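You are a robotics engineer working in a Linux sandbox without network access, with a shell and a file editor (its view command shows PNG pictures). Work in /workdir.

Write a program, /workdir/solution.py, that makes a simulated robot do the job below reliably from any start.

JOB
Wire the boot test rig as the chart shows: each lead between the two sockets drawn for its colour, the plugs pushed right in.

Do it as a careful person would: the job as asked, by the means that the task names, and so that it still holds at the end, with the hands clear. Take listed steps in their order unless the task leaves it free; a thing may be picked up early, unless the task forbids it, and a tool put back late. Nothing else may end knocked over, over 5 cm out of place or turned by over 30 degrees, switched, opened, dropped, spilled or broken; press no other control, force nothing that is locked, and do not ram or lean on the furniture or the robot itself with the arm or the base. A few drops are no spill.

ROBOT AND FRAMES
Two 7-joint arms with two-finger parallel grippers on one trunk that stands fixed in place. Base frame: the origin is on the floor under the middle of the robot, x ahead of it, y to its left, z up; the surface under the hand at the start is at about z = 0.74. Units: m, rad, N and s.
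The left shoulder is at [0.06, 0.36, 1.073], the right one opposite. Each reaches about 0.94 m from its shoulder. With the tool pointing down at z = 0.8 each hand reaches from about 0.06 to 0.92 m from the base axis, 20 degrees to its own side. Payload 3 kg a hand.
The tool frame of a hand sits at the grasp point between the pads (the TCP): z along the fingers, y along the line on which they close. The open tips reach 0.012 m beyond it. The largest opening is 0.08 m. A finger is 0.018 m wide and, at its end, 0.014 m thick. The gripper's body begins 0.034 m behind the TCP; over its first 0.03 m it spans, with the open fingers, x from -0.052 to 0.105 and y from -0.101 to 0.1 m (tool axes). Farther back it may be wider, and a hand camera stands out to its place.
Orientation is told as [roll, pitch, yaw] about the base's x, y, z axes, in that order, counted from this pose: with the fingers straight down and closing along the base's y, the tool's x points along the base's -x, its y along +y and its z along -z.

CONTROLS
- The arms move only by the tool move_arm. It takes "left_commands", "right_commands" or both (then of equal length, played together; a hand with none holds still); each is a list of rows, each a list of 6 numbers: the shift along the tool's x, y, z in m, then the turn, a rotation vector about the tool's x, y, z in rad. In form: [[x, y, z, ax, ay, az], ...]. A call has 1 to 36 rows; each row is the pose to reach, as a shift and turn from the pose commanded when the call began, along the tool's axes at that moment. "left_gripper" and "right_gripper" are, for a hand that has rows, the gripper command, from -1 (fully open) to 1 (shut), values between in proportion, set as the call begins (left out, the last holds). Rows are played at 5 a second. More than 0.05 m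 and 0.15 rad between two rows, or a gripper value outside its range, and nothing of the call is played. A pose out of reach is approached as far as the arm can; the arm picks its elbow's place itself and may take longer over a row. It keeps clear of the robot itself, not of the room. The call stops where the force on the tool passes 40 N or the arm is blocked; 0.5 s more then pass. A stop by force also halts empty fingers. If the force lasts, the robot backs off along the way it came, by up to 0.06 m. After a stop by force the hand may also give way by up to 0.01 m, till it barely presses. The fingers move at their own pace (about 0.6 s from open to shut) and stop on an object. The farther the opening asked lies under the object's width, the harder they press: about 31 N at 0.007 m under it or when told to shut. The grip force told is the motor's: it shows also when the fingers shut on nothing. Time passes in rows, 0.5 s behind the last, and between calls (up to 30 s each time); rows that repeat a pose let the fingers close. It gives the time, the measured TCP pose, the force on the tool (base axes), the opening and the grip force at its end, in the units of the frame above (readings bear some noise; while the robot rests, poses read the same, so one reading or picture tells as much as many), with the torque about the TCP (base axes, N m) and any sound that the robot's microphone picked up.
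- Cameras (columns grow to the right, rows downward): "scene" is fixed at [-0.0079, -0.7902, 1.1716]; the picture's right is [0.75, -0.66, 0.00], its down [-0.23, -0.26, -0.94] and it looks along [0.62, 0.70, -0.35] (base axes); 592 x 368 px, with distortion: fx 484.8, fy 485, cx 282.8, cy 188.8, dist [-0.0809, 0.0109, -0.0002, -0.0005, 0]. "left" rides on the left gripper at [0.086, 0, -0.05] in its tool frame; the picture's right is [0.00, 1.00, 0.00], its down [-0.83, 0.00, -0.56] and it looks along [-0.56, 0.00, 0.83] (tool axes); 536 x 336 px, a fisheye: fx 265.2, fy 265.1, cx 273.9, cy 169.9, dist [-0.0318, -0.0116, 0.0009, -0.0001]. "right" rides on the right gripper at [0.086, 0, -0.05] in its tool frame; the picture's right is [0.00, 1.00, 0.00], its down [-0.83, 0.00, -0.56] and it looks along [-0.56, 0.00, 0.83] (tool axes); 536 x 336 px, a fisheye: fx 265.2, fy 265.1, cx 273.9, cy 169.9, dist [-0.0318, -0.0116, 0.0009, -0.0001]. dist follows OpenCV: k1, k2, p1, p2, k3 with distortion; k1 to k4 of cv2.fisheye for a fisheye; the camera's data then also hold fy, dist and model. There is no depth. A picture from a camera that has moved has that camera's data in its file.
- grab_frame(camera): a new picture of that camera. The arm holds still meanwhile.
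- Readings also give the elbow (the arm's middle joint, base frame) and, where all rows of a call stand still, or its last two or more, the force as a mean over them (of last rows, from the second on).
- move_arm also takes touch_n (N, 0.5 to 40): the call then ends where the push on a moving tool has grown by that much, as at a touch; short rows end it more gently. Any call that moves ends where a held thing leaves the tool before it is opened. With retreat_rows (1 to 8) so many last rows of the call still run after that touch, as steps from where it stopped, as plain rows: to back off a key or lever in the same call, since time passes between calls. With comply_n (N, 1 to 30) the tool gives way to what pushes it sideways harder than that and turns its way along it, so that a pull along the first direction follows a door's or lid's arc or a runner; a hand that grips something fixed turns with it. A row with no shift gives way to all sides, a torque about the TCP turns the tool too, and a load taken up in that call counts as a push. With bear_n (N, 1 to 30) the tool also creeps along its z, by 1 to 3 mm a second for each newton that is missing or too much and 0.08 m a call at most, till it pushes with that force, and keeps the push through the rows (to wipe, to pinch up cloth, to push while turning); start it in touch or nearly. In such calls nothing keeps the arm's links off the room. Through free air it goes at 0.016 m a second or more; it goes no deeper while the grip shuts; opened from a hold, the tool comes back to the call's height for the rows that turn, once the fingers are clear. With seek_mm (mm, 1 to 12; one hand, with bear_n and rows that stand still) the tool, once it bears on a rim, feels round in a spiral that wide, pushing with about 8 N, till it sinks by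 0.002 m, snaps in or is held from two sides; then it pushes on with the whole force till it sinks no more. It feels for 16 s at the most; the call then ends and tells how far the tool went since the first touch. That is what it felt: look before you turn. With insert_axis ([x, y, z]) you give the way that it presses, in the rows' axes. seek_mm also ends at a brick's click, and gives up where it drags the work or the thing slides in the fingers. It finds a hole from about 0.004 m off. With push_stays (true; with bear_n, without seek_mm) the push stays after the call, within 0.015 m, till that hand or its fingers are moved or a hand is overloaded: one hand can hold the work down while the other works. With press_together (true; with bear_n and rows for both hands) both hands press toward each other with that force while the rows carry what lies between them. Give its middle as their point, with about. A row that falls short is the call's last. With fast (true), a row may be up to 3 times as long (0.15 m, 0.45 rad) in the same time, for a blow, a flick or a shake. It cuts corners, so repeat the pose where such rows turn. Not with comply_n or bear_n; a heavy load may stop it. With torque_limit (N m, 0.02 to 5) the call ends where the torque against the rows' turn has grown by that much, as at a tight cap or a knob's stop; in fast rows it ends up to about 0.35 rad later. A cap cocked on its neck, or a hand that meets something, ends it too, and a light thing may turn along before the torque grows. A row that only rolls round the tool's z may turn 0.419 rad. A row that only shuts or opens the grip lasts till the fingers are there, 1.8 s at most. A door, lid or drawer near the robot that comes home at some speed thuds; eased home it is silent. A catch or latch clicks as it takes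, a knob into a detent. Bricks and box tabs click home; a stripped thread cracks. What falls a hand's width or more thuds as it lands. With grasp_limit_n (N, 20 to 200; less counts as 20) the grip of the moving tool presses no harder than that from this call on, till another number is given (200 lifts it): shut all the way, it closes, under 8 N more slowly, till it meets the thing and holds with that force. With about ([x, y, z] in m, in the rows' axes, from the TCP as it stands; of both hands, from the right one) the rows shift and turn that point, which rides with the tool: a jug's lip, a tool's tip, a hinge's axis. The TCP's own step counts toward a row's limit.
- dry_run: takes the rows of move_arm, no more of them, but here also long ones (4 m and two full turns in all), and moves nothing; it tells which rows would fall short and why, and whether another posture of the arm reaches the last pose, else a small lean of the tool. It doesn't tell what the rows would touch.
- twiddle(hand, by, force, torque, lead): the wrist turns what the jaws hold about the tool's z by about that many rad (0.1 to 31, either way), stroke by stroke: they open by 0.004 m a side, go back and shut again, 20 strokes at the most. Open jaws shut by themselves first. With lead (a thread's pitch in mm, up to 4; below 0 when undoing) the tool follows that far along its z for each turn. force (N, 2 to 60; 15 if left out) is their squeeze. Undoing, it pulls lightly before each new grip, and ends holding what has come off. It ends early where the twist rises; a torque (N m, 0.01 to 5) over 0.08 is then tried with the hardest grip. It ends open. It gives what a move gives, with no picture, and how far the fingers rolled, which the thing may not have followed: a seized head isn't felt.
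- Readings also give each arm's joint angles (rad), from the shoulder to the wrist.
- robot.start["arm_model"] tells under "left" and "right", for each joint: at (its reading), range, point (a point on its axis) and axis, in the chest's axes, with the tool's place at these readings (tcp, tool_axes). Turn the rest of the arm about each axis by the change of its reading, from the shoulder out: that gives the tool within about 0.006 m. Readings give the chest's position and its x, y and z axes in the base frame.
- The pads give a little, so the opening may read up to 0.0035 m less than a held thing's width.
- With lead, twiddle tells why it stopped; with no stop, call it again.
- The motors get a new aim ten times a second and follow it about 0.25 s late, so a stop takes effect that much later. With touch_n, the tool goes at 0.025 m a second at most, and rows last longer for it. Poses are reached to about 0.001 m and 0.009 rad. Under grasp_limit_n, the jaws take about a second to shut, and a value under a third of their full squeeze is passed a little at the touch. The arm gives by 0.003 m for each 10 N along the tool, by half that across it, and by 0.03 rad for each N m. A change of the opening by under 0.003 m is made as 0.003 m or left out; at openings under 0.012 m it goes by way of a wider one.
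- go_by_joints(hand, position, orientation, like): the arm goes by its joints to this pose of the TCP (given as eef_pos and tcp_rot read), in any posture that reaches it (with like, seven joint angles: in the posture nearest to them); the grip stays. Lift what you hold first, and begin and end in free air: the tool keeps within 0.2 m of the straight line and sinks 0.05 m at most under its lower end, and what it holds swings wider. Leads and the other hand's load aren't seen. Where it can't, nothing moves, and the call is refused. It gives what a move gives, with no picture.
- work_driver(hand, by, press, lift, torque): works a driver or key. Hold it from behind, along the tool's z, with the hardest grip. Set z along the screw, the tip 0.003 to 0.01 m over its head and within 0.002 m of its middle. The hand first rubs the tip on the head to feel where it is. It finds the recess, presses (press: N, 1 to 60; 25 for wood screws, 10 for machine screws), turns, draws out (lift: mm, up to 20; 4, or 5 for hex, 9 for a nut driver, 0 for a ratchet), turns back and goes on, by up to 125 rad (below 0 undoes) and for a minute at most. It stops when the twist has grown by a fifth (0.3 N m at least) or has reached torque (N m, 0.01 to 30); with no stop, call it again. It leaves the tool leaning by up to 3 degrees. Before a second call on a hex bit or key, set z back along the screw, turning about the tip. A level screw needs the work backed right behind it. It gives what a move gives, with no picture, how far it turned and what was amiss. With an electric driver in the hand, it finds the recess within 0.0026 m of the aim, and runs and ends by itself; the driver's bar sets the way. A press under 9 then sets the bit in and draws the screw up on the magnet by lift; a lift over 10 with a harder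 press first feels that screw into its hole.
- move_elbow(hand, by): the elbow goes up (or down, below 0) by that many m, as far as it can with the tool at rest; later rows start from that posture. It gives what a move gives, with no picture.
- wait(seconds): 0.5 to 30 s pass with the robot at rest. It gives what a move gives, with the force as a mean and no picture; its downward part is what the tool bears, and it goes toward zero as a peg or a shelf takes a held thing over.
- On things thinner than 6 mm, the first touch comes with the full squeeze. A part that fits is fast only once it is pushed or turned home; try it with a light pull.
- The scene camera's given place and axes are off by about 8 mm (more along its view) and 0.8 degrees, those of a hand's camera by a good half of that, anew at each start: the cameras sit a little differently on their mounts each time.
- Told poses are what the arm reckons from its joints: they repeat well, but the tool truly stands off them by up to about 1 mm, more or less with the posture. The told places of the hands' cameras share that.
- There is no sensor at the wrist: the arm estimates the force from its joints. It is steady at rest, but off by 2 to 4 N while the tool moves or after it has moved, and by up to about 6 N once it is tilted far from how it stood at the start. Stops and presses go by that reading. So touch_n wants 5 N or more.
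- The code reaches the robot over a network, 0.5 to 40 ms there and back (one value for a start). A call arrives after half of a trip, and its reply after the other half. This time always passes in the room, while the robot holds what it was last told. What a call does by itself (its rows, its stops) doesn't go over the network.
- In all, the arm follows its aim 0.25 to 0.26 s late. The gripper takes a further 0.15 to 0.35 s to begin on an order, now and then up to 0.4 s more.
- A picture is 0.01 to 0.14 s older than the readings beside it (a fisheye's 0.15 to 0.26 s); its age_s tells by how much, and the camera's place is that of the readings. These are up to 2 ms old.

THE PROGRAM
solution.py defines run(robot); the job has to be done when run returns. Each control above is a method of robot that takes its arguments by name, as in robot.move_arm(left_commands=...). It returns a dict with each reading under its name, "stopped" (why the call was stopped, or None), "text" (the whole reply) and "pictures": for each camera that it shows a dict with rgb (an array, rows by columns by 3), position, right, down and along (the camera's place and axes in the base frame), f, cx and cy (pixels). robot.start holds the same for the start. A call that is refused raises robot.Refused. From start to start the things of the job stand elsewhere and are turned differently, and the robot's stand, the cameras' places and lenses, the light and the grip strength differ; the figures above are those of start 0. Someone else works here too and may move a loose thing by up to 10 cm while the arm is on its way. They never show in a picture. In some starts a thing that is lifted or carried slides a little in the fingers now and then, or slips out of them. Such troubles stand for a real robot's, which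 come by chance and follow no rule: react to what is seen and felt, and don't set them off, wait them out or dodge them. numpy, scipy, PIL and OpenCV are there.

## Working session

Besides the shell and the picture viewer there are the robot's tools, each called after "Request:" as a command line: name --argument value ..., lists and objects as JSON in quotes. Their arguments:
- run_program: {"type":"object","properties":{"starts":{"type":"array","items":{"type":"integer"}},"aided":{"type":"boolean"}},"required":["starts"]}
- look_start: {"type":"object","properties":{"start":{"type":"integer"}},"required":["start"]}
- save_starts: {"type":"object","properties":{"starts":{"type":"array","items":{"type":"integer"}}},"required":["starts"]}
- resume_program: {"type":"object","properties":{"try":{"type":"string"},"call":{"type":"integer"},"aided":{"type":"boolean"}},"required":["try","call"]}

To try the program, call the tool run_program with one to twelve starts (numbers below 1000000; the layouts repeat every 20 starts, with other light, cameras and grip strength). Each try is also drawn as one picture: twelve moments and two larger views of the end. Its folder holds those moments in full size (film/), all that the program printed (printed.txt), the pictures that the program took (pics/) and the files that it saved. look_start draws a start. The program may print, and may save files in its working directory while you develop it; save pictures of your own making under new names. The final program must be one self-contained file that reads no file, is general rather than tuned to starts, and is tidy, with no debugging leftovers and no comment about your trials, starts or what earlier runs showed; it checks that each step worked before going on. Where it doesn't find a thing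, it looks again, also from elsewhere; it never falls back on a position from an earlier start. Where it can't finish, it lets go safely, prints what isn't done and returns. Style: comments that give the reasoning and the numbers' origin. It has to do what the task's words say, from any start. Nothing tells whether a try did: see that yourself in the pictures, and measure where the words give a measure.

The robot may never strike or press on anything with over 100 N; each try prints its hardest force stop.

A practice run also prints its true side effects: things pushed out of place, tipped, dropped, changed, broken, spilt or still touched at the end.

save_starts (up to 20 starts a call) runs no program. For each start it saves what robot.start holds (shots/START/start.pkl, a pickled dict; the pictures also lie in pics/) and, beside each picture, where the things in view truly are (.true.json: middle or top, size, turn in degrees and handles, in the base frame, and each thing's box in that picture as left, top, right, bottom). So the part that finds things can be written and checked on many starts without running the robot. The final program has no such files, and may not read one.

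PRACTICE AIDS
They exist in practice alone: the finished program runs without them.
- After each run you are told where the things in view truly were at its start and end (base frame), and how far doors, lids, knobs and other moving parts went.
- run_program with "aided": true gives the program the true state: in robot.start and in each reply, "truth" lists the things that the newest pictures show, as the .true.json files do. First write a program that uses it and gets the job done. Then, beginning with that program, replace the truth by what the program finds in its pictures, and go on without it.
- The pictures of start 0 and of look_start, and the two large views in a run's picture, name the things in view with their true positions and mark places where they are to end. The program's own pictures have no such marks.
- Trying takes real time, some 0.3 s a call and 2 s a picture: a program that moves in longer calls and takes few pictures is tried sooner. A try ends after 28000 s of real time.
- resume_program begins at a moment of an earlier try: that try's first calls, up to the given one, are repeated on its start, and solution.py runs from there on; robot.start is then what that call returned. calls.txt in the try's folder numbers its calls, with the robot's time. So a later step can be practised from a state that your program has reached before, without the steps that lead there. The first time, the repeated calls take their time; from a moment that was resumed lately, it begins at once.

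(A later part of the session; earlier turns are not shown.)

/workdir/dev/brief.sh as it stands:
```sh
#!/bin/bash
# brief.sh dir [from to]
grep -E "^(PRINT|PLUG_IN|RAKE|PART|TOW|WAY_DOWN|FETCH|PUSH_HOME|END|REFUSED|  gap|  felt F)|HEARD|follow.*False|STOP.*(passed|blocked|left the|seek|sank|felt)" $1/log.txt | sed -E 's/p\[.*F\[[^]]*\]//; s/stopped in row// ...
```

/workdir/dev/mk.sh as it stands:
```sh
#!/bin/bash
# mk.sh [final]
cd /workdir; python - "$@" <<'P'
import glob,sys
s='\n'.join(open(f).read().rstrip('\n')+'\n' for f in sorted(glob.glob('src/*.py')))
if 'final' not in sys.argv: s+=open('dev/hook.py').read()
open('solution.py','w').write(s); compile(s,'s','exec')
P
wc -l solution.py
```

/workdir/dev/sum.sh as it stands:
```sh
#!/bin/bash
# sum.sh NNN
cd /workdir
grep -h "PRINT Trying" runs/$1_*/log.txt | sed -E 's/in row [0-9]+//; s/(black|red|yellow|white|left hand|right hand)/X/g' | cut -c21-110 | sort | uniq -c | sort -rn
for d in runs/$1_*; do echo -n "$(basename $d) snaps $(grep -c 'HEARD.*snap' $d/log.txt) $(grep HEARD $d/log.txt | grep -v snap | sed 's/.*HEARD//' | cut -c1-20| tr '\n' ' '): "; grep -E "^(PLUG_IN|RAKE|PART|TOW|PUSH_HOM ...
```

```bash
cd /workdir && cat src/c_map.py
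```

```text
# ----------------------------------------------------------------------------
# The leads on the bench.
# ----------------------------------------------------------------------------

# middle: of the body, on the bench; yaw: where the pin points; cable: points along it, from the body on.
Plug = namedtuple("Plug", "colour middle yaw score cable")
TRACE_STEP = 0.005


def outline_weights(shape):
    """Points (ahead, left) round a plug's middle, weighted for its colour (+) or against it (-)."""
    front, side = shape.length / 2, shape.width / 2
    # The USB shell may shine as white as its body; a pin is too thin to matter.
    beyond = shape.pin + 0.001 if shape is USB else 0.0008
    patches = (((-front + 0.0008, front - 0.0008), (0.001, side - 0.0008), 0.75),
               ((-front - SLEEVE, -front - 0.001), (0.0008, 0.0016), 0.15),
               ((-front - SLEEVE - 0.008, -front - SLEEVE), (0.0005, 0.0005), 0.10),
               ((-front, front), (side + 0.001, side + 0.003), -0.35),
               ((-front - 0.007, -front - 0.0008), (0.0046, side + 0.001), -0.30),
               ((front + beyond, front + beyond + 0.006), (0.001, side), -0.35))
    points, weights = [], []
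    for ahead, left, weight in patches:
        half = lattice(ahead, left, step=0.002)
        points += [half, half * [1, -1]]
        weights += [weight / (2 * len(half))] * (2 * len(half))
    return np.vstack(points), np.array(weights, np.float32)


def placed(points, poses):
    """Points (ahead, left) set down at each pose (x, y, yaw): poses by points by 2."""
    poses = np.atleast_2d(poses)[:, None]
    c, s = np.cos(poses[..., 2]), np.sin(poses[..., 2])
    return np.stack([poses[..., 0] + c * points[:, 0] - s * points[:, 1],
                     poses[..., 1] + s * points[:, 0] + c * points[:, 1]], -1)


def without_specks(mask):
    """A mask rid of grain and dirt."""
    _, labels, stats, _ = cv2.connectedComponentsWithStats(mask.astype(np.uint8))
    return ((labels > 0) & (stats[labels, cv2.CC_STAT_AREA] > 20)).astype(np.uint8)


def distinct(plugs):
    """The likely ones of these plugs that don't overlap a better one, the surest first."""
    kept = []
    for plug in sorted(plugs, key=lambda plug: -plug.score):
        offsets = [abs((plug.middle - other.middle) @ turned(other.yaw)) for other in kept]
        if plug.score > 0.62 and all(ahead > 0.026 or left > 0.010 for ahead, left, _ in offsets):
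            kept.append(plug)
    return kept


class BenchMap:
    """A picture laid flat on the bench, 1 mm a cell, and how surely each cell shows each lead."""

    CELL = 0.001

    def __init__(self, view, rig, middle, half_x, half_y):
        self.rig, self.camera = rig, view.place()
        self.corner = middle[:2] - [half_x, half_y]
        xs, ys = (np.arange(0, 2 * half, self.CELL) + start for half, start in zip((half_x, half_y), self.corner))
        self.level = TABLE_Z + 0.005  # the plugs' axes are 4 and 6 mm high
        grid = np.stack(np.meshgrid(xs, ys, [self.level], indexing="ij"), -1)[:, :, 0]
        self.seen = view.sees(grid) & ~self._hidden(grid.shape[:2])
        rgb = cv2.GaussianBlur(view.colours(grid), (0, 0), 0.6) + 1.0

        # The strip before the panels is surely bench: its grey takes out the colour cast.
        front, yaw = rig.front()
        out = (front - grid) @ heading(yaw)
        strip = self.seen & (out > 0.02) & (out < 0.25)
        if strip.sum() < 1000:
            raise Setback("too little of the bench is in view")
        rgb /= np.median(rgb[strip], axis=0)
        red, green, blue = np.moveaxis(rgb, 2, 0)
        light = rgb.mean(2)
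        tint = (rgb.max(2) - rgb.min(2)) / (light + 0.15)
        grey = self.seen & (tint < 0.2) & (light > 0.55)
        self.bench = self._bench(grey) & self.seen

        # Shadows and vignetting: compare each cell with the bare bench round it.
        bare = grey & self.bench
        for blur in (25, 10):
            weight = bare.astype(np.float32)
            around = ((cv2.GaussianBlur(light * weight, (0, 0), blur) + 1e-3)
                      / (cv2.GaussianBlur(weight, (0, 0), blur) + 1e-3))
            bare = grey & self.bench & (abs(light / around - 1) < 0.17)
        contrast = light / around

        # The limits lie midway between each lead and its nearest rival: the wooden
        # rim (18 mm wide) for red and yellow, shadows for black, the bench for white.
        self.open_top = self.seen & (out > -0.005) & (cv2.dilate(self.bench.astype(np.uint8), disc(15)) > 0)
        redness, yellowness = (red - green) / (red + green), (green - blue) / (green + blue)
        yellowness += 0.1 * (cv2.erode(self.bench.astype(np.uint8), disc(3)) > 0)  # no wood there
        paints = {
            "red": ramp(redness, 0.24, 0.42),
            "yellow": ramp(yellowness, 0.29, 0.50) * ramp(redness, 0.34, 0.24) * ramp(red / around, 0.6, 0.9),
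            "black": ramp(contrast, 0.68, 0.47) * ramp(tint, 0.35, 0.22),
            "white": ramp(contrast, 1.10, 1.26) * ramp(tint, 0.40, 0.25),
        }
        self.paint = {colour: paint * self.seen for colour, paint in paints.items()}
        # A thin cable blurs into the bench, but on the bench any tint gives it away.
        self.tinted = (cv2.erode(self.bench.astype(np.uint8), disc(3)) > 0) & (tint > 0.33)
        self.dark = (green / around < 0.72).astype(np.uint8)  # in green, red and black have 0.4, yellow has 1.0
        self.gleam = np.minimum(contrast, rgb.min(2) / around + 0.1).astype(np.float32) * self.seen

    def _cells(self, points):
        return ((points[..., :2] - self.corner) / self.CELL)[..., ::-1]

    def _flat(self, points):
        """Where points over the bench show on the map."""
        drop = np.maximum(self.camera[2] - points[..., 2:], 0.01)
        return self.camera + (points - self.camera) * (self.camera[2] - self.level) / drop

    def _hidden(self, shape):
        """Where the instruments and their plugs cover the bench, with 3 mm to spare."""
        mask = np.zeros(shape, np.uint8)
        for name, right0, right1, out0, out1, height in self.rig.blocks():
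            low = SOCKET_HEIGHT - 0.007 if out1 > 0 else 0.0
            corners = self.rig.point(name, *np.meshgrid([right0, right1], [low, height], [out0, out1])).reshape(-1, 3)
            cv2.fillConvexPoly(mask, cv2.convexHull(np.rint(self._cells(self._flat(corners))).astype(np.int32)), 1)
        return cv2.dilate(mask, disc(3)) > 0

    @staticmethod
    def _bench(grey):
        """The convex hull of the largest grey area, once the cables across it are bridged."""
        solid = cv2.morphologyEx(grey.astype(np.uint8), cv2.MORPH_OPEN, disc(4))
        solid = cv2.morphologyEx(solid, cv2.MORPH_CLOSE, disc(7))
        outlines, _ = cv2.findContours(solid, cv2.RETR_EXTERNAL, cv2.CHAIN_APPROX_SIMPLE)
        if not outlines:
            raise Setback("the bench is not in view")
        return cv2.fillConvexPoly(np.zeros_like(solid), cv2.convexHull(max(outlines, key=cv2.contourArea)), 1) > 0

    def read(self, layer, points):
        """A layer's values at a two-dimensional array of points; 0 off the map."""
        cells = self._cells(points).astype(np.float32)
        layer = layer.astype(np.float32, copy=False)
        return np.vstack([cv2.remap(layer, cells[k:k + 30000], None, cv2.INTER_LINEAR)  # remap's size limit
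                          for k in range(0, len(cells), 30000)])

    def _rivals(self, colour):
        """The layers of the other leads."""
        return [paint for other, paint in self.paint.items() if other != colour]

    def plugs(self, colour):
        """The loose plugs of a colour, the surest first."""
        # Bridges what hides a plug's colour: the sheen on its back, or a cable across it.
        crossing = cv2.dilate(sum(self._rivals(colour)), disc(1))
        narrow, wide = (cv2.morphologyEx(self.paint[colour], cv2.MORPH_CLOSE, disc(size)) for size in (2, 5))
        paint = np.maximum(narrow if colour == "black" else self.paint[colour], np.minimum(wide, crossing))
        points, weights = outline_weights(SHAPES[colour])

        def scores(poses):
            return self.read(paint, placed(points, poses)) @ weights

        # Only a plug's body, not a 4 mm cable, fills a 7 mm square.
        thick = ((cv2.blur(paint, (7, 7)) > 0.75) & self.open_top).astype(np.uint8)
        count, labels = cv2.connectedComponents(cv2.dilate(thick, disc(3)))
        yaws = np.radians(np.arange(0, 360, 10))
        found = []
        for label in range(1, count):
            spots = np.argwhere(labels[::3, ::3] == label) * 3 * self.CELL + self.corner
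            if not 12 < len(spots) < 1500:
                continue
            poses = np.c_[np.repeat(spots, len(yaws), axis=0), np.tile(yaws, len(spots))]
            rough = scores(poses)
            for _ in range(2):  # a lead's two plugs may lie side by side
                if rough.max() < 0.35:
                    break
                first = poses[rough.argmax()]
                both_ways = [self._settle(colour, scores, first + [0, 0, turn]) for turn in (0, np.pi)]
                found.append(max(both_ways, key=lambda plug: plug.score))
                rough[np.linalg.norm(poses[:, :2] - first[:2], axis=1) < 0.010] = 0
        return distinct(found)

    def _settle(self, colour, scores, pose):
        """Refines a pose; a cable that leaves the rear end tells the plug's direction."""
        scale = np.array([0.002, 0.002, 0.1])
        fit = minimize(lambda x: -scores(pose + x * scale)[0], np.zeros(3), method="Nelder-Mead",
                       options={"initial_simplex": np.vstack([np.zeros(3), np.eye(3)]), "xatol": 0.03})
        x, y, yaw = pose + fit.x * scale
        middle = np.array([x, y, TABLE_Z])
        stiff = np.arange(0, SHAPES[colour].length / 2 + SLEEVE, TRACE_STEP)
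        cable = self._trace(colour, [middle - back * heading(yaw) for back in stiff], yaw + np.pi, 0.25)
        bonus = 0.15 * np.clip((len(cable) - 7) / 4, 0, 1)  # a pin ends after 7 points at most
        if SHAPES[colour] is BANANA:
            bonus += self._pin(middle, yaw)
        return Plug(colour, middle, wrapped(yaw), bonus - fit.fun, cable)

    def _pin(self, middle, yaw):
        """From -0.1 to 0.1, by how brightly a line of metal stands out before a banana plug's body."""
        ahead, left = np.meshgrid(BANANA.length / 2 + np.arange(0.003, 0.013, 0.001), np.arange(-4, 5) * 0.001)
        points = placed(np.c_[ahead.ravel(), left.ravel()], (*middle[:2], yaw))
        lines = self.read(self.gleam, points).reshape(ahead.shape)
        excess = lines[2:7].max(0) - np.maximum(lines[0], lines[-1])
        return 0.2 * ramp(np.median(excess), 0.03, 0.2) - 0.1

    def _trace(self, colour, path, way, length):
        """Goes on from the end of a path along the cable, also under a crossing one."""
        probe = np.c_[np.arange(0.003, 0.016, 0.001), np.zeros(13)]
        bends = np.radians(np.arange(-30, 31, 3))
        sure = len(path)
        while len(path) < min(length / TRACE_STEP, sure + 4):
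            poses = np.c_[np.tile(path[-1][:2], (len(bends), 1)), way + bends]
            support = self.read(self.paint[colour], placed(probe, poses)).mean(1) - 0.15 * abs(bends)
            way += bends[support.argmax()]
            path.append(path[-1] + TRACE_STEP * heading(way))
            if self.read(self.paint[colour], path[-1][None, None])[0, 0] > 0.3:
                sure = len(path)
        return np.array(path[:sure])

    def _strands(self, colour):
        """The cells of a lead on the bench."""
        return without_specks((self.paint[colour] > 0.4) & self.open_top)

    def _points(self, mask):
        cells = np.argwhere(mask)
        return np.c_[cells * self.CELL + self.corner, np.full(len(cells), TABLE_Z)]

    def contacts(self, one, other):
        """The points at which two leads touch or cross."""
        return self._points(self._strands(one) & cv2.dilate(self._strands(other), disc(8)))

    def lies_on(self, light, dark):
        """Whether the light lead cuts the dark one in two. Hues run together at a crossing; brightness doesn't."""
        count, labels = cv2.connectedComponents(without_specks(self.dark & cv2.dilate(self._strands(dark), disc(12))))
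        pieces_near = sum(cv2.dilate((labels == label).astype(np.uint8), disc(5)) for label in range(1, count))
        return without_specks(cv2.dilate(self._strands(light), disc(5)) & (pieces_near > 1)).any()

    def cable_ends(self, colour):
        """The longest run of a cable on the bench, from each end that may be loose, in the guise of plugs."""
        runs, ways = [], np.radians(np.arange(0, 180, 10))
        probe = lattice((-0.01, 0.01), (0, 0), step=self.CELL)
        for point in self._points(self._strands(colour) & (self.paint[colour] > 0.7))[::60]:
            poses = np.c_[np.tile(point[:2], (len(ways), 1)), ways]
            way = ways[self.read(self.paint[colour], placed(probe, poses)).sum(1).argmax()]
            ahead, back = (self._trace(colour, [point], way + turn, 0.6) for turn in (0, np.pi))
            run = np.vstack([ahead[::-1], back[1:]])
            runs.append(run[self.read(self.open_top, run[None])[0] > 0.5])
        run = max(runs, key=len, default=[])
        ends = [Plug(colour, cable[0], np.arctan2(*(cable[0] - cable[3])[1::-1]), 0.0, cable)
                for cable in (run, run[::-1]) if len(run) > 12]
        for mouth, yaw in map(self.rig.mouth, self.rig.filled.intersection(CHART[colour])):
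            sleeve = self._flat(mouth - 0.045 * heading(yaw))
            ends = sorted(ends, key=lambda end: np.linalg.norm(end.middle - sleeve))[1:]
        return ends

    def is_crossed(self, plug):
        """Whether another lead lies across a plug. It then shows on both flanks too, which a sheen doesn't."""
        shape = SHAPES[plug.colour]
        ahead = np.arange(-shape.length / 2, shape.length / 2, self.CELL)
        lines = np.vstack([placed(np.c_[ahead, np.full_like(ahead, left)], (*plug.middle[:2], plug.yaw))
                           for left in (-shape.width / 2, 0.0, shape.width / 2)])
        return any(self.read(paint, lines).max(1).min() > 0.5 for paint in self._rivals(plug.colour))

    def last_underpass(self, plug, farthest):
        """How far from a plug its cable last runs under another lead, whose colour then replaces its own; or None."""
        along = np.arange(SHAPES[plug.colour].length / 2, farthest, self.CELL)
        traced = np.arange(len(plug.cable)) * TRACE_STEP
        points = np.array([np.interp(along, traced, axis) for axis in plug.cable.T]).T[None]
        others = np.max([self.read(paint, points)[0] for paint in self._rivals(plug.colour)], axis=0)
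        hidden = (others > 0.4) & (self.read(cv2.dilate(self.paint[plug.colour], disc(1)), points)[0] < 0.3)
        return along[hidden].max() if hidden.any() else None

    def _cover(self, plug, points):
        """The cells of a plug and of so many points of its cable, with 3 mm for blur and shadows."""
        shape = SHAPES[plug.colour]
        mask = np.zeros(self.seen.shape, np.uint8)
        front, side = shape.length / 2 + 0.003, shape.width / 2 + 0.003
        body = placed(np.array([(-front, -side), (-front, side), (front, side), (front, -side)]),
                      (*plug.middle[:2], plug.yaw))
        cv2.fillConvexPoly(mask, np.rint(self._cells(body[0])).astype(np.int32), 1)
        tip = plug.middle + heading(plug.yaw) * (shape.length / 2 + shape.pin)
        for line, width in ((plug.cable[:points], 0.012), ([plug.middle, tip], 2 * side if shape is USB else 0.01)):
            cells = np.rint(self._cells(np.array(line))).astype(np.int32)
            cv2.polylines(mask, [cells], False, 1, int(width / self.CELL))
        return mask > 0

    def _others(self, plug, points):
        """The cells of anything but so many points of this plug and its cable."""
        taken = (self.tinted | (sum(self.paint.values()) > 0.6)) & self.open_top
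        if points:
            taken &= ~self._cover(plug, points)
            beside = self.open_top & ~self._cover(plug, 1)  # a plug's sheen and shadow pass for white and black
            for colour in self.paint.keys() - {plug.colour}:
                taken |= (self.paint[colour] > 0.7) & (beside | (colour in ("red", "yellow")))
        return without_specks(taken)

    def free_room(self, plug=None, points=0):
        """Each cell's distance from any lead, apart from a plug with so many points of its cable."""
        return cv2.distanceTransform(1 - self._others(plug, points), cv2.DIST_L2, 5) * self.CELL

    def other_plugs(self, plug):
        """The cells of things beside this plug that are thicker than a cable."""
        thick = sum(cv2.morphologyEx((paint > 0.5).astype(np.uint8), cv2.MORPH_OPEN, disc(4))
                    for paint in self.paint.values())
        return (thick > 0) & self.open_top & ~self._cover(plug, 1)


def plug_gap(view, rig, socket, colour):
    """How far a plug stands out of its socket, by its body's rear shoulder; None if none is there."""
    shape, (name, label) = SHAPES[colour], socket
    cell = 0.0005
    outs = np.arange(0.008, shape.length + shape.pin + 0.012, cell)
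    sides = np.arange(-0.015, 0.0151, cell)
    out, side = np.meshgrid(outs, sides, indexing="ij")
    rgb = view.colours(rig.point(name, CASES[name].marks[label].right + side, SOCKET_HEIGHT, out))
    bench = np.median(view.colours(rig.point(name, side * 5, 0.0, out + 0.03)), axis=(0, 1))
    red, green, blue = np.moveaxis((rgb + 1.0) / bench, 2, 0)
    paint = {"red": 2 * (red - green) / (red + green), "yellow": 2 * (green - blue) / (green + blue),
             "black": -np.log(np.maximum(red, blue)), "white": np.log(np.minimum(red, blue))}[colour]

    def strip(inner, outer, sign):
        return paint[:, (sign * sides >= inner) & (sign * sides <= outer)].mean(1)

    # Beside the sleeve, the body's colour ends in a step; the rest of the body stands out from its flanks.
    window = int(0.004 / cell)
    step = np.r_[-np.ones(window), 0, np.ones(window)] / window
    steps = sum(np.convolve(strip(0.0038, shape.width / 2 - 0.0005, sign), step, "valid") for sign in (-1, 1)) / 2
    flanks = np.minimum(*[strip(shape.width / 2 + 0.003, 0.015, sign) for sign in (-1, 1)])
    core = paint[:, abs(sides) < shape.width / 2 - 0.001].mean(1)
    first = int((shape.length - 0.005 - outs[window]) / cell)
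    k = first + steps[first:].argmax()
    if steps[k] < 0.1 or np.median((core - flanks)[k + window - int(0.012 / cell):k + window]) < 0.18:
        return None
    return outs[k + window] - shape.length
```

```bash
cd /workdir && ls -d runs/03[678]* && grep -n -A8 "^PART" runs/038*/log.txt | cut -c1-220
```

```text
runs/036_start104
runs/036_start12345
runs/036_start2208
runs/036_start311
runs/036_start31407
runs/036_start430818
runs/036_start514
runs/036_start54412
runs/036_start716
runs/036_start777009
runs/036_start80615
runs/036_start90010
runs/037_start777009
runs/038_start777009
56:PART <yellow [0.52, 0.246] -96 s1.02 n50 err 0.1 -0.9 z6.0 -2d t90> ((dock +) (ammeter COM))  left 
57-  #34 932.9 l n9 {'left_gripper': 1.0} p[0.5296, 0.2444, 0.8753] r[0.0, -0.44, -0.1] F[-0.1, -0.7, 1.2] T[-0.02, -0.11, -0.1] w0.0  
58-  #35 937.6 l n21 {'touch_n': 10.0} p[0.5296, 0.2442, 0.7709] r[0.0, -0.44, -0.1] F[-0.9, -0.6, 1.7] T[0.09, 0.17, -0.18] w0.0  
59-  #36 939.6 l n7 {'touch_n': 6.0} p[0.5302, 0.2449, 0.7648] r[0.0, -0.44, -0.1] F[-1.2, -0.9, 5.2] T[0.11, 0.01, -0.04] w0.0  STOP 7 (left): touch
60-  #37 941.5 l n15 {'touch_n': 10.0} p[0.522, 0.2452, 0.7653] r[0.0, -0.44, -0.1] F[0.7, -0.5, 7.5] T[-0.1, -0.02, -0.1] w0.0  STOP 7 (left): touch
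61-  #38 942.9 l n4 {'left_gripper': 1.0} p[0.5235, 0.2452, 0.7648] r[0.0, -0.44, -0.1] F[1.8, -0.6, 8.7] T[0.13, -0.08, -0.08] w0.0  
62-  #39 948.0 l n23 {'touch_n': 8.0} p[0.5228, 0.2459, 0.8723] r[-0.0, -0.44, -0.1] F[-2.0, -2.0, 1.0] T[0.03, -0.11, -0.02] w0.0  
63-WITHDRAW
64-  #40 953.8 l n26 {'touch_n': 8.0, 'left_gripper': -1.0} p[0.4833, 0.2463, 0.9905] r[-0.0, -0.43, -0.1] F[-0.4, -0.1, 1.2] T[-0.03, 0.14, -0.19] w0.0798  
--
89:PART <yellow [0.532, 0.226] -96 s1.09 n45 err 0.3 -0.5 z6.0 -0d t90> ((ammeter COM) (dock +))  left 
90-  #48 964.2 l n4 {'left_gripper': 1.0} p[0.5226, 0.2267, 0.8755] r[0.0, 0.44, -0.11] F[-0.2, 0.4, 1.3] T[-0.3, 0.0, -0.12] w0.0  
91-  #49 968.9 l n21 {'touch_n': 10.0} p[0.5219, 0.2264, 0.7701] r[0.0, 0.44, -0.11] F[-0.9, -1.4, 1.3] T[0.02, -0.1, -0.03] w0.0  
92-  #50 970.9 l n7 {'touch_n': 6.0} p[0.522, 0.228, 0.7628] r[0.0, 0.44, -0.12] F[-0.5, -2.3, 1.8] T[0.1, -0.13, -0.17] w0.0  
93-  #51 973.3 l n15 {'touch_n': 10.0} p[0.5353, 0.2257, 0.7619] r[0.0, 0.44, -0.11] F[-3.1, -1.8, 4.4] T[0.21, -0.01, -0.07] w0.0  STOP 9 (left): touch
94-  #52 974.6 l n4 {'left_gripper': 1.0} p[0.535, 0.2257, 0.7616] r[0.0, 0.44, -0.11] F[-3.5, -1.6, 4.9] T[0.22, -0.01, -0.07] w0.0  
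95-  #53 979.8 l n23 {'touch_n': 8.0} p[0.5354, 0.2257, 0.874] r[0.0, 0.44, -0.11] F[-0.4, 0.7, -0.6] T[-0.09, 0.05, -0.13] w0.0  
96-WITHDRAW
97-  #54 985.5 l n26 {'touch_n': 8.0, 'left_gripper': -1.0} p[0.496, 0.2252, 0.9897] r[0.0, 0.44, -0.11] F[1.1, -1.0, 0.2] T[0.03, 0.08, -0.14] w0.08  
```

```bash
cd /workdir && dev/mk.sh
```

```text
1877 solution.py
```

Request:
run_program --starts '[1009,1010,1004,1005,1007,2009,2010,3010,3009,1013,1017,1019]'

```text
start 1009: the program ran to its end; ended at 1096 s after 466 calls; force stops 0; side effects: none; picture: runs/039_start1009/film.png
truly, at the start (base frame, m): black lead middle [0.571, 0.272, 0.743]; black test plug middle [0.545, 0.102, 0.746], turned -1.0 degrees; black test plug middle [0.593, 0.102, 0.746], turned 0.0 degrees; red lead middle [0.503, -0.144, 0.747]; red test plug middle [0.538, -0.028, 0.747], turned -31.0 degrees; red test plug middle [0.584, -0.034, 0.746], turned -30.0 degrees; yellow lead middle [0.498, 0.098, 0.743]; yellow test plug middle [0.438, -0.017, 0.746], turned -17.0 degrees; yellow test plug middle [0.484, -0.031, 0.746], turned -17.0 degrees; white lead middle [0.536, -0.271, 0.742]; white data plug middle [0.448, -0.123, 0.744], turned 26.0 degrees; white data plug middle [0.485, -0.117, 0.744], turned 19.0 degrees; boot dock middle [0.771, -0.203, 0.774], turned -90.0 degrees; ammeter middle [0.762, -0.04, 0.782], turned -91.0 degrees; bench supply middle [0.75, 0.139, 0.787], turned -84.0 degrees
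truly, at the end (base frame, m): black lead middle [0.527, -0.036, 0.752]; black test plug middle [0.682, -0.2, 0.774], turned 90.0 degrees; black test plug middle [0.658, 0.148, 0.774], turned 96.0 degrees; red lead middle [0.549, 0.04, 0.754]; red test plug middle [0.666, 0.072, 0.774], turned -84.0 degrees; red test plug middle [0.681, 0.001, 0.774], turned -90.0 degrees; yellow lead middle [0.571, -0.085, 0.76]; yellow test plug middle [0.682, -0.159, 0.774], turned -90.0 degrees; yellow test plug middle [0.681, -0.041, 0.774], turned -90.0 degrees; white lead middle [0.569, -0.036, 0.757]; white data plug middle [0.677, -0.244, 0.774], turned -94.0 degrees; white data plug middle [0.65, 0.184, 0.774], turned -82.0 degrees
All eight plugs are home.

start 1010: the program ran to its end; ended at 933 s after 400 calls; force stops 0; side effects: none; picture: runs/039_start1010/film.png
truly, at the start (base frame, m): black lead middle [0.486, 0.202, 0.744]; black test plug middle [0.441, 0.037, 0.746], turned -1.0 degrees; black test plug middle [0.489, 0.031, 0.746], turned -5.0 degrees; red lead middle [0.548, -0.302, 0.743]; red test plug middle [0.506, -0.193, 0.746], turned 30.0 degrees; red test plug middle [0.547, -0.169, 0.746], turned 30.0 degrees; yellow lead middle [0.446, 0.061, 0.744]; yellow test plug middle [0.371, -0.045, 0.746], turned -21.0 degrees; yellow test plug middle [0.414, -0.065, 0.746], turned -23.0 degrees; white lead middle [0.322, -0.305, 0.742]; white data plug middle [0.328, -0.137, 0.744], turned -10.0 degrees; white data plug middle [0.375, -0.146, 0.744], turned -10.0 degrees; boot dock middle [0.661, -0.299, 0.774], turned -99.0 degrees; ammeter middle [0.679, -0.131, 0.782], turned -94.0 degrees; bench supply middle [0.648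, 0.051, 0.787], turned -81.0 degrees; wiring chart middle [0.872, -0.183, 0.917], turned -91.0 degrees
truly, at the end (base frame, m): black lead middle [0.467, -0.085, 0.765]; black test plug middle [0.574, -0.287, 0.774], turned 82.0 degrees; black test plug middle [0.567, 0.055, 0.774], turned -78.0 degrees; red lead middle [0.465, -0.031, 0.754]; red test plug middle [0.581, -0.02, 0.774], turned -80.0 degrees; red test plug middle [0.591, -0.086, 0.774], turned -94.0 degrees; yellow lead middle [0.487, -0.13, 0.76]; yellow test plug middle [0.579, -0.245, 0.774], turned 82.0 degrees; yellow test plug middle [0.588, -0.128, 0.774], turned -94.0 degrees; white lead middle [0.434, -0.116, 0.754]; white data plug middle [0.557, 0.091, 0.774], turned -78.0 degrees; white data plug middle [0.563, -0.331, 0.774], turned -100.0 degrees
All eight plugs are home.

start 1004: the program ran to its end; ended at 1325 s after 600 calls; force stops 2, the hardest at 41 N; side effects: none; picture: runs/039_start1004/film.png
truly, at the start (base frame, m): black lead middle [0.52, 0.312, 0.743]; black test plug middle [0.461, 0.151, 0.746], turned -12.0 degrees; black test plug middle [0.507, 0.141, 0.746], turned -12.0 degrees; red lead middle [0.527, -0.15, 0.743]; red test plug middle [0.481, -0.044, 0.746], turned 33.0 degrees; red test plug middle [0.521, -0.017, 0.746], turned 33.0 degrees; yellow lead middle [0.407, 0.164, 0.743]; yellow test plug middle [0.39, 0.035, 0.746], turned 3.0 degrees; yellow test plug middle [0.438, 0.038, 0.746], turned 3.0 degrees; white lead middle [0.428, -0.232, 0.742]; white data plug middle [0.358, -0.079, 0.744], turned 16.0 degrees; white data plug middle [0.404, -0.066, 0.744], turned 16.0 degrees; boot dock middle [0.632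, -0.225, 0.774], turned -108.0 degrees; bench supply middle [0.666, 0.14, 0.787], turned -88.0 degrees; ammeter middle [0.65, -0.046, 0.782], turned -96.0 degrees; wiring chart middle [0.888, -0.08, 0.917], turned -102.0 degrees
truly, at the end (base frame, m): black lead middle [0.456, -0.025, 0.756]; black test plug middle [0.574, -0.212, 0.774], turned 78.0 degrees; black test plug middle [0.577, 0.122, 0.774], turned 104.0 degrees; red lead middle [0.488, 0.064, 0.759]; red test plug middle [0.596, 0.048, 0.774], turned -76.0 degrees; red test plug middle [0.604, -0.001, 0.774], turned -97.0 degrees; yellow lead middle [0.474, -0.08, 0.758]; yellow test plug middle [0.582, -0.171, 0.774], turned 78.0 degrees; yellow test plug middle [0.598, -0.043, 0.774], turned -98.0 degrees; white lead middle [0.493, -0.056, 0.76]; white data plug middle [0.559, -0.254, 0.773], turned -107.0 degrees; white data plug middle [0.563, 0.156, 0.774], turned -70.0 degrees
All eight plugs are home.

start 1005: the program ran to its end; ended at 891 s after 395 calls; force stops 0; side effects: none; picture: runs/039_start1005/film.png
truly, at the start (base frame, m): black lead middle [0.566, 0.24, 0.743]; black test plug middle [0.567, 0.068, 0.746], turned 8.0 degrees; black test plug middle [0.614, 0.075, 0.746], turned 8.0 degrees; red lead middle [0.611, -0.236, 0.743]; red test plug middle [0.588, -0.108, 0.746], turned -1.0 degrees; red test plug middle [0.636, -0.108, 0.746], turned -1.0 degrees; yellow lead middle [0.501, 0.225, 0.743]; yellow test plug middle [0.474, 0.098, 0.746], turned -1.0 degrees; yellow test plug middle [0.522, 0.097, 0.746], turned -1.0 degrees; white lead middle [0.553, -0.31, 0.742]; white data plug middle [0.49, -0.155, 0.744], turned 14.0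 degrees; white data plug middle [0.537, -0.143, 0.744], turned 14.0 degrees; bench supply middle [0.74, 0.183, 0.787], turned -79.0 degrees; ammeter middle [0.771, 0.004, 0.782], turned -86.0 degrees; boot dock middle [0.79, -0.152, 0.774], turned -84.0 degrees
truly, at the end (base frame, m): black lead middle [0.553, 0.003, 0.753]; black test plug middle [0.701, -0.16, 0.774], turned 96.0 degrees; black test plug middle [0.649, 0.184, 0.774], turned 101.0 degrees; red lead middle [0.561, 0.025, 0.753]; red test plug middle [0.663, 0.11, 0.774], turned -79.0 degrees; red test plug middle [0.676, 0.041, 0.774], turned -86.0 degrees; yellow lead middle [0.564, -0.059, 0.759]; yellow test plug middle [0.695, -0.118, 0.774], turned 96.0 degrees; yellow test plug middle [0.68, -0.001, 0.774], turned 94.0 degrees; white lead middle [0.548, -0.009, 0.756]; white data plug middle [0.637, 0.22, 0.774], turned -77.0 degrees; white data plug middle [0.701, -0.204, 0.774], turned -87.0 degrees
All eight plugs are home.

start 1007: the program ran to its end; ended at 958 s after 444 calls; force stops 0; side effects: none; picture: runs/039_start1007/film.png
truly, at the start (base frame, m): black lead middle [0.594, 0.153, 0.743]; black test plug middle [0.586, -0.019, 0.746], turned 7.0 degrees; black test plug middle [0.635, -0.014, 0.746], turned 6.0 degrees; red lead middle [0.616, -0.259, 0.743]; red test plug middle [0.592, -0.135, 0.746], turned 7.0 degrees; red test plug middle [0.64, -0.129, 0.746], turned 7.0 degrees; yellow lead middle [0.559, 0.147, 0.745]; yellow test plug middle [0.474, 0.047, 0.746], turned -30.0 degrees; yellow test plug middle [0.514, 0.027, 0.746], turned -30.0 degrees; white lead middle [0.49, -0.316, 0.742]; white data plug middle [0.475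, -0.149, 0.744], turned -3.0 degrees; white data plug middle [0.523, -0.151, 0.744], turned -3.0 degrees; bench supply middle [0.783, 0.043, 0.787], turned -95.0 degrees; boot dock middle [0.741, -0.288, 0.774], turned -99.0 degrees; ammeter middle [0.796, -0.124, 0.782], turned -93.0 degrees
truly, at the end (base frame, m): black lead middle [0.561, -0.103, 0.762]; black test plug middle [0.688, -0.282, 0.774], turned 77.0 degrees; black test plug middle [0.697, 0.066, 0.774], turned 87.0 degrees; red lead middle [0.574, -0.043, 0.756]; red test plug middle [0.694, -0.01, 0.774], turned -93.0 degrees; red test plug middle [0.706, -0.081, 0.774], turned -91.0 degrees; yellow lead middle [0.594, -0.193, 0.761]; yellow test plug middle [0.704, -0.123, 0.774], turned 89.0 degrees; yellow test plug middle [0.697, -0.241, 0.774], turned 77.0 degrees; white lead middle [0.568, -0.097, 0.754]; white data plug middle [0.696, 0.104, 0.774], turned -91.0 degrees; white data plug middle [0.675, -0.325, 0.774], turned -103.0 degrees
All eight plugs are home.

start 2009: the program ran to its end; ended at 1035 s after 443 calls; force stops 0; side effects: none; picture: runs/039_start2009/film.png
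truly, at the start (base frame, m): black lead middle [0.571, 0.272, 0.743]; black test plug middle [0.545, 0.102, 0.746], turned -1.0 degrees; black test plug middle [0.593, 0.101, 0.746], turned 0.0 degrees; red lead middle [0.503, -0.144, 0.747]; red test plug middle [0.538, -0.028, 0.747], turned -31.0 degrees; red test plug middle [0.584, -0.034, 0.746], turned -30.0 degrees; yellow lead middle [0.498, 0.098, 0.743]; yellow test plug middle [0.438, -0.017, 0.746], turned -17.0 degrees; yellow test plug middle [0.484, -0.031, 0.746], turned -17.0 degrees; white lead middle [0.536, -0.271, 0.742]; white data plug middle [0.448, -0.124, 0.744], turned 26.0 degrees; white data plug middle [0.485, -0.117, 0.744], turned 19.0 degrees; boot dock middle [0.771, -0.203, 0.774], turned -90.0 degrees; ammeter middle [0.762, -0.041, 0.782], turned -91.0 degrees; bench supply middle [0.75, 0.139, 0.787], turned -84.0 degrees
truly, at the end (base frame, m): black lead middle [0.532, -0.042, 0.763]; black test plug middle [0.682, -0.2, 0.774], turned 90.0 degrees; black test plug middle [0.658, 0.148, 0.774], turned 96.0 degrees; red lead middle [0.561, 0.002, 0.77]; red test plug middle [0.665, 0.073, 0.774], turned -84.0 degrees; red test plug middle [0.68, 0.006, 0.774], turned 88.0 degrees; yellow lead middle [0.569, -0.084, 0.754]; yellow test plug middle [0.679, -0.036, 0.774], turned 88.0 degrees; yellow test plug middle [0.682, -0.158, 0.774], turned 90.0 degrees; white lead middle [0.549, -0.04, 0.759]; white data plug middle [0.65, 0.185, 0.774], turned -83.0 degrees; white data plug middle [0.677, -0.245, 0.774], turned -92.0 degrees
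All eight plugs are home.

start 2010: the program ran to its end; ended at 1122 s after 492 calls; force stops 0; side effects: none; picture: runs/039_start2010/film.png
truly, at the start (base frame, m): black lead middle [0.486, 0.202, 0.744]; black test plug middle [0.441, 0.037, 0.746], turned -1.0 degrees; black test plug middle [0.489, 0.031, 0.746], turned -5.0 degrees; red lead middle [0.548, -0.302, 0.743]; red test plug middle [0.506, -0.193, 0.746], turned 30.0 degrees; red test plug middle [0.547, -0.169, 0.746], turned 30.0 degrees; yellow lead middle [0.446, 0.061, 0.744]; yellow test plug middle [0.371, -0.045, 0.746], turned -21.0 degrees; yellow test plug middle [0.414, -0.065, 0.746], turned -23.0 degrees; white lead middle [0.322, -0.305, 0.742]; white data plug middle [0.328, -0.137, 0.744], turned -10.0 degrees; white data plug middle [0.375, -0.146, 0.744], turned -10.0 degrees; boot dock middle [0.661, -0.3, 0.774], turned -99.0 degrees; bench supply middle [0.648, 0.051, 0.787], turned -81.0 degrees; ammeter middle [0.679, -0.131, 0.782], turned -94.0 degrees; wiring chart middle [0.872, -0.183, 0.917], turned -91.0 degrees
truly, at the end (base frame, m): black lead middle [0.522, -0.134, 0.762]; black test plug middle [0.575, -0.289, 0.774], turned 83.0 degrees; black test plug middle [0.574, 0.058, 0.774], turned 98.0 degrees; red lead middle [0.469, -0.062, 0.757]; red test plug middle [0.585, -0.017, 0.774], turned -82.0 degrees; red test plug middle [0.591, -0.085, 0.774], turned -94.0 degrees; yellow lead middle [0.47, -0.155, 0.757]; yellow test plug middle [0.58, -0.247, 0.774], turned 83.0 degrees; yellow test plug middle [0.588, -0.127, 0.774], turned 86.0 degrees; white lead middle [0.442, -0.119, 0.753]; white data plug middle [0.563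, 0.094, 0.774], turned -79.0 degrees; white data plug middle [0.565, -0.332, 0.774], turned -100.0 degrees
All eight plugs are home.

start 3010: the program ran to its end; ended at 1106 s after 482 calls; force stops 0; side effects: none; picture: runs/039_start3010/film.png
truly, at the start (base frame, m): black lead middle [0.486, 0.202, 0.744]; black test plug middle [0.441, 0.037, 0.746], turned -1.0 degrees; black test plug middle [0.489, 0.031, 0.746], turned -5.0 degrees; red lead middle [0.548, -0.302, 0.743]; red test plug middle [0.506, -0.193, 0.746], turned 30.0 degrees; red test plug middle [0.547, -0.169, 0.746], turned 30.0 degrees; yellow lead middle [0.446, 0.061, 0.744]; yellow test plug middle [0.371, -0.045, 0.746], turned -21.0 degrees; yellow test plug middle [0.414, -0.065, 0.746], turned -23.0 degrees; white lead middle [0.322, -0.305, 0.742]; white data plug middle [0.328, -0.137, 0.744], turned -10.0 degrees; white data plug middle [0.375, -0.146, 0.744], turned -10.0 degrees; bench supply middle [0.648, 0.051, 0.787], turned -81.0 degrees; boot dock middle [0.661, -0.299, 0.774], turned -99.0 degrees; ammeter middle [0.679, -0.131, 0.782], turned -94.0 degrees; wiring chart middle [0.872, -0.183, 0.917], turned -91.0 degrees
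truly, at the end (base frame, m): black lead middle [0.437, -0.121, 0.754]; black test plug middle [0.572, 0.055, 0.774], turned -79.0 degrees; black test plug middle [0.577, -0.292, 0.774], turned -94.0 degrees; red lead middle [0.493, -0.086, 0.759]; red test plug middle [0.585, -0.02, 0.774], turned -79.0 degrees; red test plug middle [0.591, -0.085, 0.774], turned -94.0 degrees; yellow lead middle [0.465, -0.164, 0.756]; yellow test plug middle [0.58, -0.25, 0.774], turned 86.0 degrees; yellow test plug middle [0.589, -0.127, 0.774], turned 86.0 degrees; white lead middle [0.443, -0.124, 0.755]; white data plug middle [0.56, 0.091, 0.774], turned -76.0 degrees; white data plug middle [0.57, -0.335, 0.775], turned -99.0 degrees
All eight plugs are home.

start 3009: the program ran to its end; ended at 907 s after 393 calls; force stops 0; side effects: none; picture: runs/039_start3009/film.png
truly, at the start (base frame, m): black lead middle [0.571, 0.272, 0.743]; black test plug middle [0.545, 0.102, 0.746], turned -1.0 degrees; black test plug middle [0.593, 0.102, 0.746], turned 0.0 degrees; red lead middle [0.503, -0.144, 0.747]; red test plug middle [0.538, -0.028, 0.747], turned -31.0 degrees; red test plug middle [0.584, -0.034, 0.746], turned -30.0 degrees; yellow lead middle [0.498, 0.098, 0.743]; yellow test plug middle [0.438, -0.017, 0.746], turned -17.0 degrees; yellow test plug middle [0.484, -0.031, 0.746], turned -17.0 degrees; white lead middle [0.536, -0.271, 0.742]; white data plug middle [0.448, -0.123, 0.744], turned 26.0 degrees; white data plug middle [0.485, -0.117, 0.744], turned 19.0 degrees; boot dock middle [0.771, -0.203, 0.774], turned -90.0 degrees; ammeter middle [0.762, -0.04, 0.782], turned -91.0 degrees; bench supply middle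 [0.75, 0.139, 0.787], turned -84.0 degrees
truly, at the end (base frame, m): black lead middle [0.526, -0.04, 0.751]; black test plug middle [0.68, -0.201, 0.774], turned 90.0 degrees; black test plug middle [0.658, 0.148, 0.774], turned 96.0 degrees; red lead middle [0.556, 0.012, 0.77]; red test plug middle [0.666, 0.072, 0.774], turned -84.0 degrees; red test plug middle [0.678, 0.008, 0.774], turned 87.0 degrees; yellow lead middle [0.556, -0.095, 0.757]; yellow test plug middle [0.682, -0.159, 0.774], turned 90.0 degrees; yellow test plug middle [0.676, -0.034, 0.774], turned 87.0 degrees; white lead middle [0.55, -0.038, 0.756]; white data plug middle [0.65, 0.185, 0.774], turned -82.0 degrees; white data plug middle [0.678, -0.246, 0.774], turned -91.0 degrees
All eight plugs are home.

start 1013: the program ran to its end; ended at 1130 s after 546 calls; force stops 0; side effects: none; picture: runs/039_start1013/film.png
truly, at the start (base frame, m): black lead middle [0.658, 0.106, 0.743]; black test plug middle [0.543, -0.022, 0.746], turned -34.0 degrees; black test plug middle [0.583, -0.049, 0.746], turned -34.0 degrees; red lead middle [0.545, -0.293, 0.743]; red test plug middle [0.516, -0.166, 0.746], turned 2.0 degrees; red test plug middle [0.564, -0.164, 0.746], turned 2.0 degrees; yellow lead middle [0.526, 0.038, 0.743]; yellow test plug middle [0.449, -0.067, 0.746], turned -26.0 degrees; yellow test plug middle [0.492, -0.087, 0.746], turned -26.0 degrees; white lead middle [0.435, -0.431, 0.742]; white data plug middle [0.44, -0.263, 0.744], turned -10.0 degrees; white data plug middle [0.487, -0.271, 0.744], turned -10.0 degrees; boot dock middle [0.679, -0.321, 0.774], turned -100.0 degrees; bench supply middle [0.778, 0.005, 0.787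], turned -95.0 degrees; ammeter middle [0.74, -0.166, 0.782], turned -96.0 degrees
truly, at the end (base frame, m): black lead middle [0.551, -0.121, 0.752]; black test plug middle [0.69, 0.031, 0.774], turned 85.0 degrees; black test plug middle [0.648, -0.317, 0.774], turned 76.0 degrees; red lead middle [0.555, -0.068, 0.755]; red test plug middle [0.682, -0.044, 0.774], turned -95.0 degrees; red test plug middle [0.676, -0.12, 0.774], turned -95.0 degrees; yellow lead middle [0.568, -0.242, 0.759]; yellow test plug middle [0.672, -0.162, 0.774], turned 85.0 degrees; yellow test plug middle [0.658, -0.276, 0.774], turned 76.0 degrees; white lead middle [0.568, -0.131, 0.758]; white data plug middle [0.634, -0.358, 0.773], turned -107.0 degrees; white data plug middle [0.688, 0.068, 0.774], turned -91.0 degrees
All eight plugs are home.

start 1017: the program ran to its end; ended at 1094 s after 490 calls; force stops 1, the hardest at 45 N; side effects: none; picture: runs/039_start1017/film.png
truly, at the start (base frame, m): black lead middle [0.424, 0.101, 0.745]; black test plug middle [0.458, -0.065, 0.746], turned 20.0 degrees; black test plug middle [0.503, -0.048, 0.746], turned 20.0 degrees; red lead middle [0.517, -0.258, 0.743]; red test plug middle [0.509, -0.132, 0.746], turned 0.0 degrees; red test plug middle [0.557, -0.131, 0.746], turned 0.0 degrees; yellow lead middle [0.433, 0.156, 0.743]; yellow test plug middle [0.382, 0.037, 0.746], turned -12.0 degrees; yellow test plug middle [0.429, 0.027, 0.746], turned -12.0 degrees; white lead middle [0.316, -0.306, 0.739]; white data plug middle [0.342, -0.14, 0.744], turned -17.0 degrees; white data plug middle [0.388, -0.154, 0.744], turned -17.0 degrees; bench supply middle [0.654, 0.088, 0.787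], turned -87.0 degrees; boot dock middle [0.642, -0.255, 0.774], turned -94.0 degrees; ammeter middle [0.676, -0.091, 0.782], turned -89.0 degrees; wiring chart middle [0.875, -0.125, 0.917], turned -88.0 degrees
truly, at the end (base frame, m): black lead middle [0.443, -0.068, 0.759]; black test plug middle [0.587, -0.247, 0.774], turned 83.0 degrees; black test plug middle [0.57, 0.104, 0.774], turned 92.0 degrees; red lead middle [0.456, -0.012, 0.756]; red test plug middle [0.572, 0.028, 0.774], turned -88.0 degrees; red test plug middle [0.59, -0.049, 0.774], turned -88.0 degrees; yellow lead middle [0.469, -0.155, 0.757]; yellow test plug middle [0.591, -0.205, 0.774], turned 83.0 degrees; yellow test plug middle [0.591, -0.091, 0.774], turned 92.0 degrees; white lead middle [0.447, -0.068, 0.759]; white data plug middle [0.564, 0.141, 0.774], turned -84.0 degrees; white data plug middle [0.576, -0.29, 0.774], turned -99.0 degrees; scrap tray middle [0.606, 0.844, 0.752], turned -88.0 degrees
All eight plugs are home.

start 1019: the program ran to its end; ended at 1080 s after 457 calls; force stops 0; side effects: none; picture: runs/039_start1019/film.png
truly, at the start (base frame, m): black lead middle [0.633, 0.194, 0.743]; black test plug middle [0.587, 0.044, 0.746], turned -32.0 degrees; black test plug middle [0.628, 0.019, 0.746], turned -32.0 degrees; red lead middle [0.627, -0.259, 0.743]; red test plug middle [0.577, -0.139, 0.746], turned 12.0 degrees; red test plug middle [0.624, -0.13, 0.746], turned 12.0 degrees; yellow lead middle [0.51, 0.091, 0.743]; yellow test plug middle [0.483, -0.036, 0.746], turned -1.0 degrees; yellow test plug middle [0.531, -0.037, 0.746], turned -1.0 degrees; white lead middle [0.451, -0.274, 0.742]; white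 data plug middle [0.46, -0.106, 0.744], turned -12.0 degrees; white data plug middle [0.508, -0.116, 0.744], turned -12.0 degrees; bench supply middle [0.803, 0.144, 0.787], turned -85.0 degrees; boot dock middle [0.801, -0.202, 0.774], turned -94.0 degrees
truly, at the end (base frame, m): black lead middle [0.586, -0.051, 0.756]; black test plug middle [0.711, 0.153, 0.774], turned 96.0 degrees; black test plug middle [0.713, -0.193, 0.774], turned 86.0 degrees; red lead middle [0.606, 0.02, 0.762]; red test plug middle [0.719, 0.078, 0.774], turned -84.0 degrees; red test plug middle [0.722, 0.014, 0.774], turned 88.0 degrees; yellow lead middle [0.638, -0.07, 0.762]; yellow test plug middle [0.715, -0.151, 0.774], turned 86.0 degrees; yellow test plug middle [0.72, -0.028, 0.774], turned 87.0 degrees; white lead middle [0.624, -0.015, 0.755]; white data plug middle [0.705, -0.237, 0.774], turned -95.0 degrees; white data plug middle [0.705, 0.191, 0.774], turned -84.0 degrees
All eight plugs are home.
```

```bash
cd /workdir && dev/sum.sh 039 && dev/brief.sh runs/039_start1004 1 70 && grep -n "passed its limit" runs/039_start1017/log.txt runs/039_start1004/log.txt | cut -c1-250
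```

```text
      4 a finger came down on something thicker than a cable
      2 the X stopped: stopped  (X): the force on the tool changed by as much as was asked; the co
      2 the X stopped: out of reach
      2 the X plug is not held properly
      1 the fingers missed the lead, or caught another one too
      1 the X plug is not in its socket
      1 the X plug did not snap in
039_start1004 snaps 8 : bk bb B B rk rn R R W * W W yb yu Y Y P P * * Y 
039_start1005 snaps 8 : bk B bn B rk rp ru R R W W Y Y 
039_start1007 snaps 8 : rk R R Y yb Y ~ * Y B bb B W wu wb * W! 
039_start1009 snaps 8 : bb B B R rn R W wb W yu yn Y yh ~ yb Y 
039_start1010 snaps 8 : rk R R yb Y ya Y B bu bn B W W 
039_start1013 snaps 8 : bb B B rb rb rn R R W wb W Y yu Y P 
039_start1017 snaps 8 : rk rk rk R R yu Y yb Y bu B B wu W wu W 
039_start1019 snaps 8 : B bk B rb R rn R W W Y yb * yu yb * yn yb Y 
039_start2009 snaps 8 : bb B B R rn R W wb * W Y ~ * yu Y yu * yu Y 
039_start2010 snaps 8 : rk R R Y Y bb ~ bu B bu bn B W wb W ~ * wb W 
039_start3009 snaps 8 : bb B B R rn R W wb W yb Y Y 
039_start3010 snaps 8 : rk R R Y Y B * bu B bu B wn W * wb W wu wb W 

PRINT order black red white yellow
RAKE <black [0.462, 0.155] -103 s1.20 n46>  left 
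TOW <black [0.447, 0.155] -105 s1.14 n46> body left 
PLUG_IN <black [0.332, -0.029] -64 s1.13 n50>  left (dock -) +snap@209.0
PLUG_IN <black [0.52, 0.126] 5 s1.00 n30>  left (supply -) +snap@272.7
RAKE <red [0.484, -0.048] 123 s1.12 n48>  right 
TOW <red [0.419, -0.053] 138 s1.14 n45> neck} right 
PLUG_IN <red [0.483, 0.078] 23 s0.93 n26>  right (supply +) +snap@440.9
PLUG_IN <red [0.499, -0.006] 15 s0.93 n34>  right (ammeter A) +snap@520.1
PLUG_IN <white [0.358, -0.08] 106 s1.13 n46>  right (supply USB)
! the right hand stopped: out of reach
PLUG_IN <white [0.477, -0.003] 7 s1.13 n26>  right (dock USB) +snap@667.0
PLUG_IN <white [0.422, -0.056] 85 s1.13 n50>  left (supply USB) +snap@763.2
TOW <yellow [0.389, 0.038] -86 s1.11 n50> body left 
TOW <yellow [0.497, -0.039] -62 s1.00 n42> underpass left 
PLUG_IN <yellow [0.484, -0.0] -46 s1.10 n34>  left (dock +) +snap@945.6
PLUG_IN <yellow [0.476, 0.041] 66 s0.90 n50>  left (ammeter COM) back
PUSH_HOME (ammeter COM) yellow 0.0035
  #501 1103.8 l n8   T[-0.01, 0.02, 0.31] w0.006  STOP 4 (left): LIMIT 40 N 
  gap (ammeter COM) yellow -> 0.0020 
PUSH_HOME (ammeter COM) yellow 0.0035
  #524 1152.8 l n8   T[0.11, -0.09, 0.3] w0.006  STOP 4 (left): LIMIT 41 N 
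! the yellow plug did not snap in
  gap (ammeter COM) yellow -> None 
! the yellow plug is not in its socket
PLUG_IN <yellow [0.404, -0.159] -62 s1.18 n39>  left (ammeter COM) +snap@1275.4
PRINT All eight plugs are home.
END sim 1324.6 calls 600 cpu 63
runs/039_start1017/log.txt:257:  #156 347.4 l n4 {'left_gripper': -1.0} p[0.3722, -0.19, 0.7582] r[0.0, 0.0, -0.07] F[-0.4, -0.7, 3.1] T[0.02, 0.13, -0.05] w0.0217  STOP 1 (left): the force on the tool passed its limit at 45 N (the readings are from 
runs/039_start1004/log.txt:791:  #501 1103.8 l n8  p[0.5652, -0.034, 0.7772] r[0.12, -0.42, -0.24] F[-2.7, 0.2, 2.2] T[-0.01, 0.02, 0.31] w0.006  STOP 4 (left): the force on the tool passed its limit at 40 N (the readings are from after the stop)
runs/039_start1004/log.txt:821:  #524 1152.8 l n8  p[0.5668, -0.0387, 0.7783] r[0.12, -0.41, -0.2] F[-5.1, 1.3, 1.8] T[0.11, -0.09, 0.3] w0.006  STOP 4 (left): the force on the tool passed its limit at 41 N (the readings are from after the stop)
```

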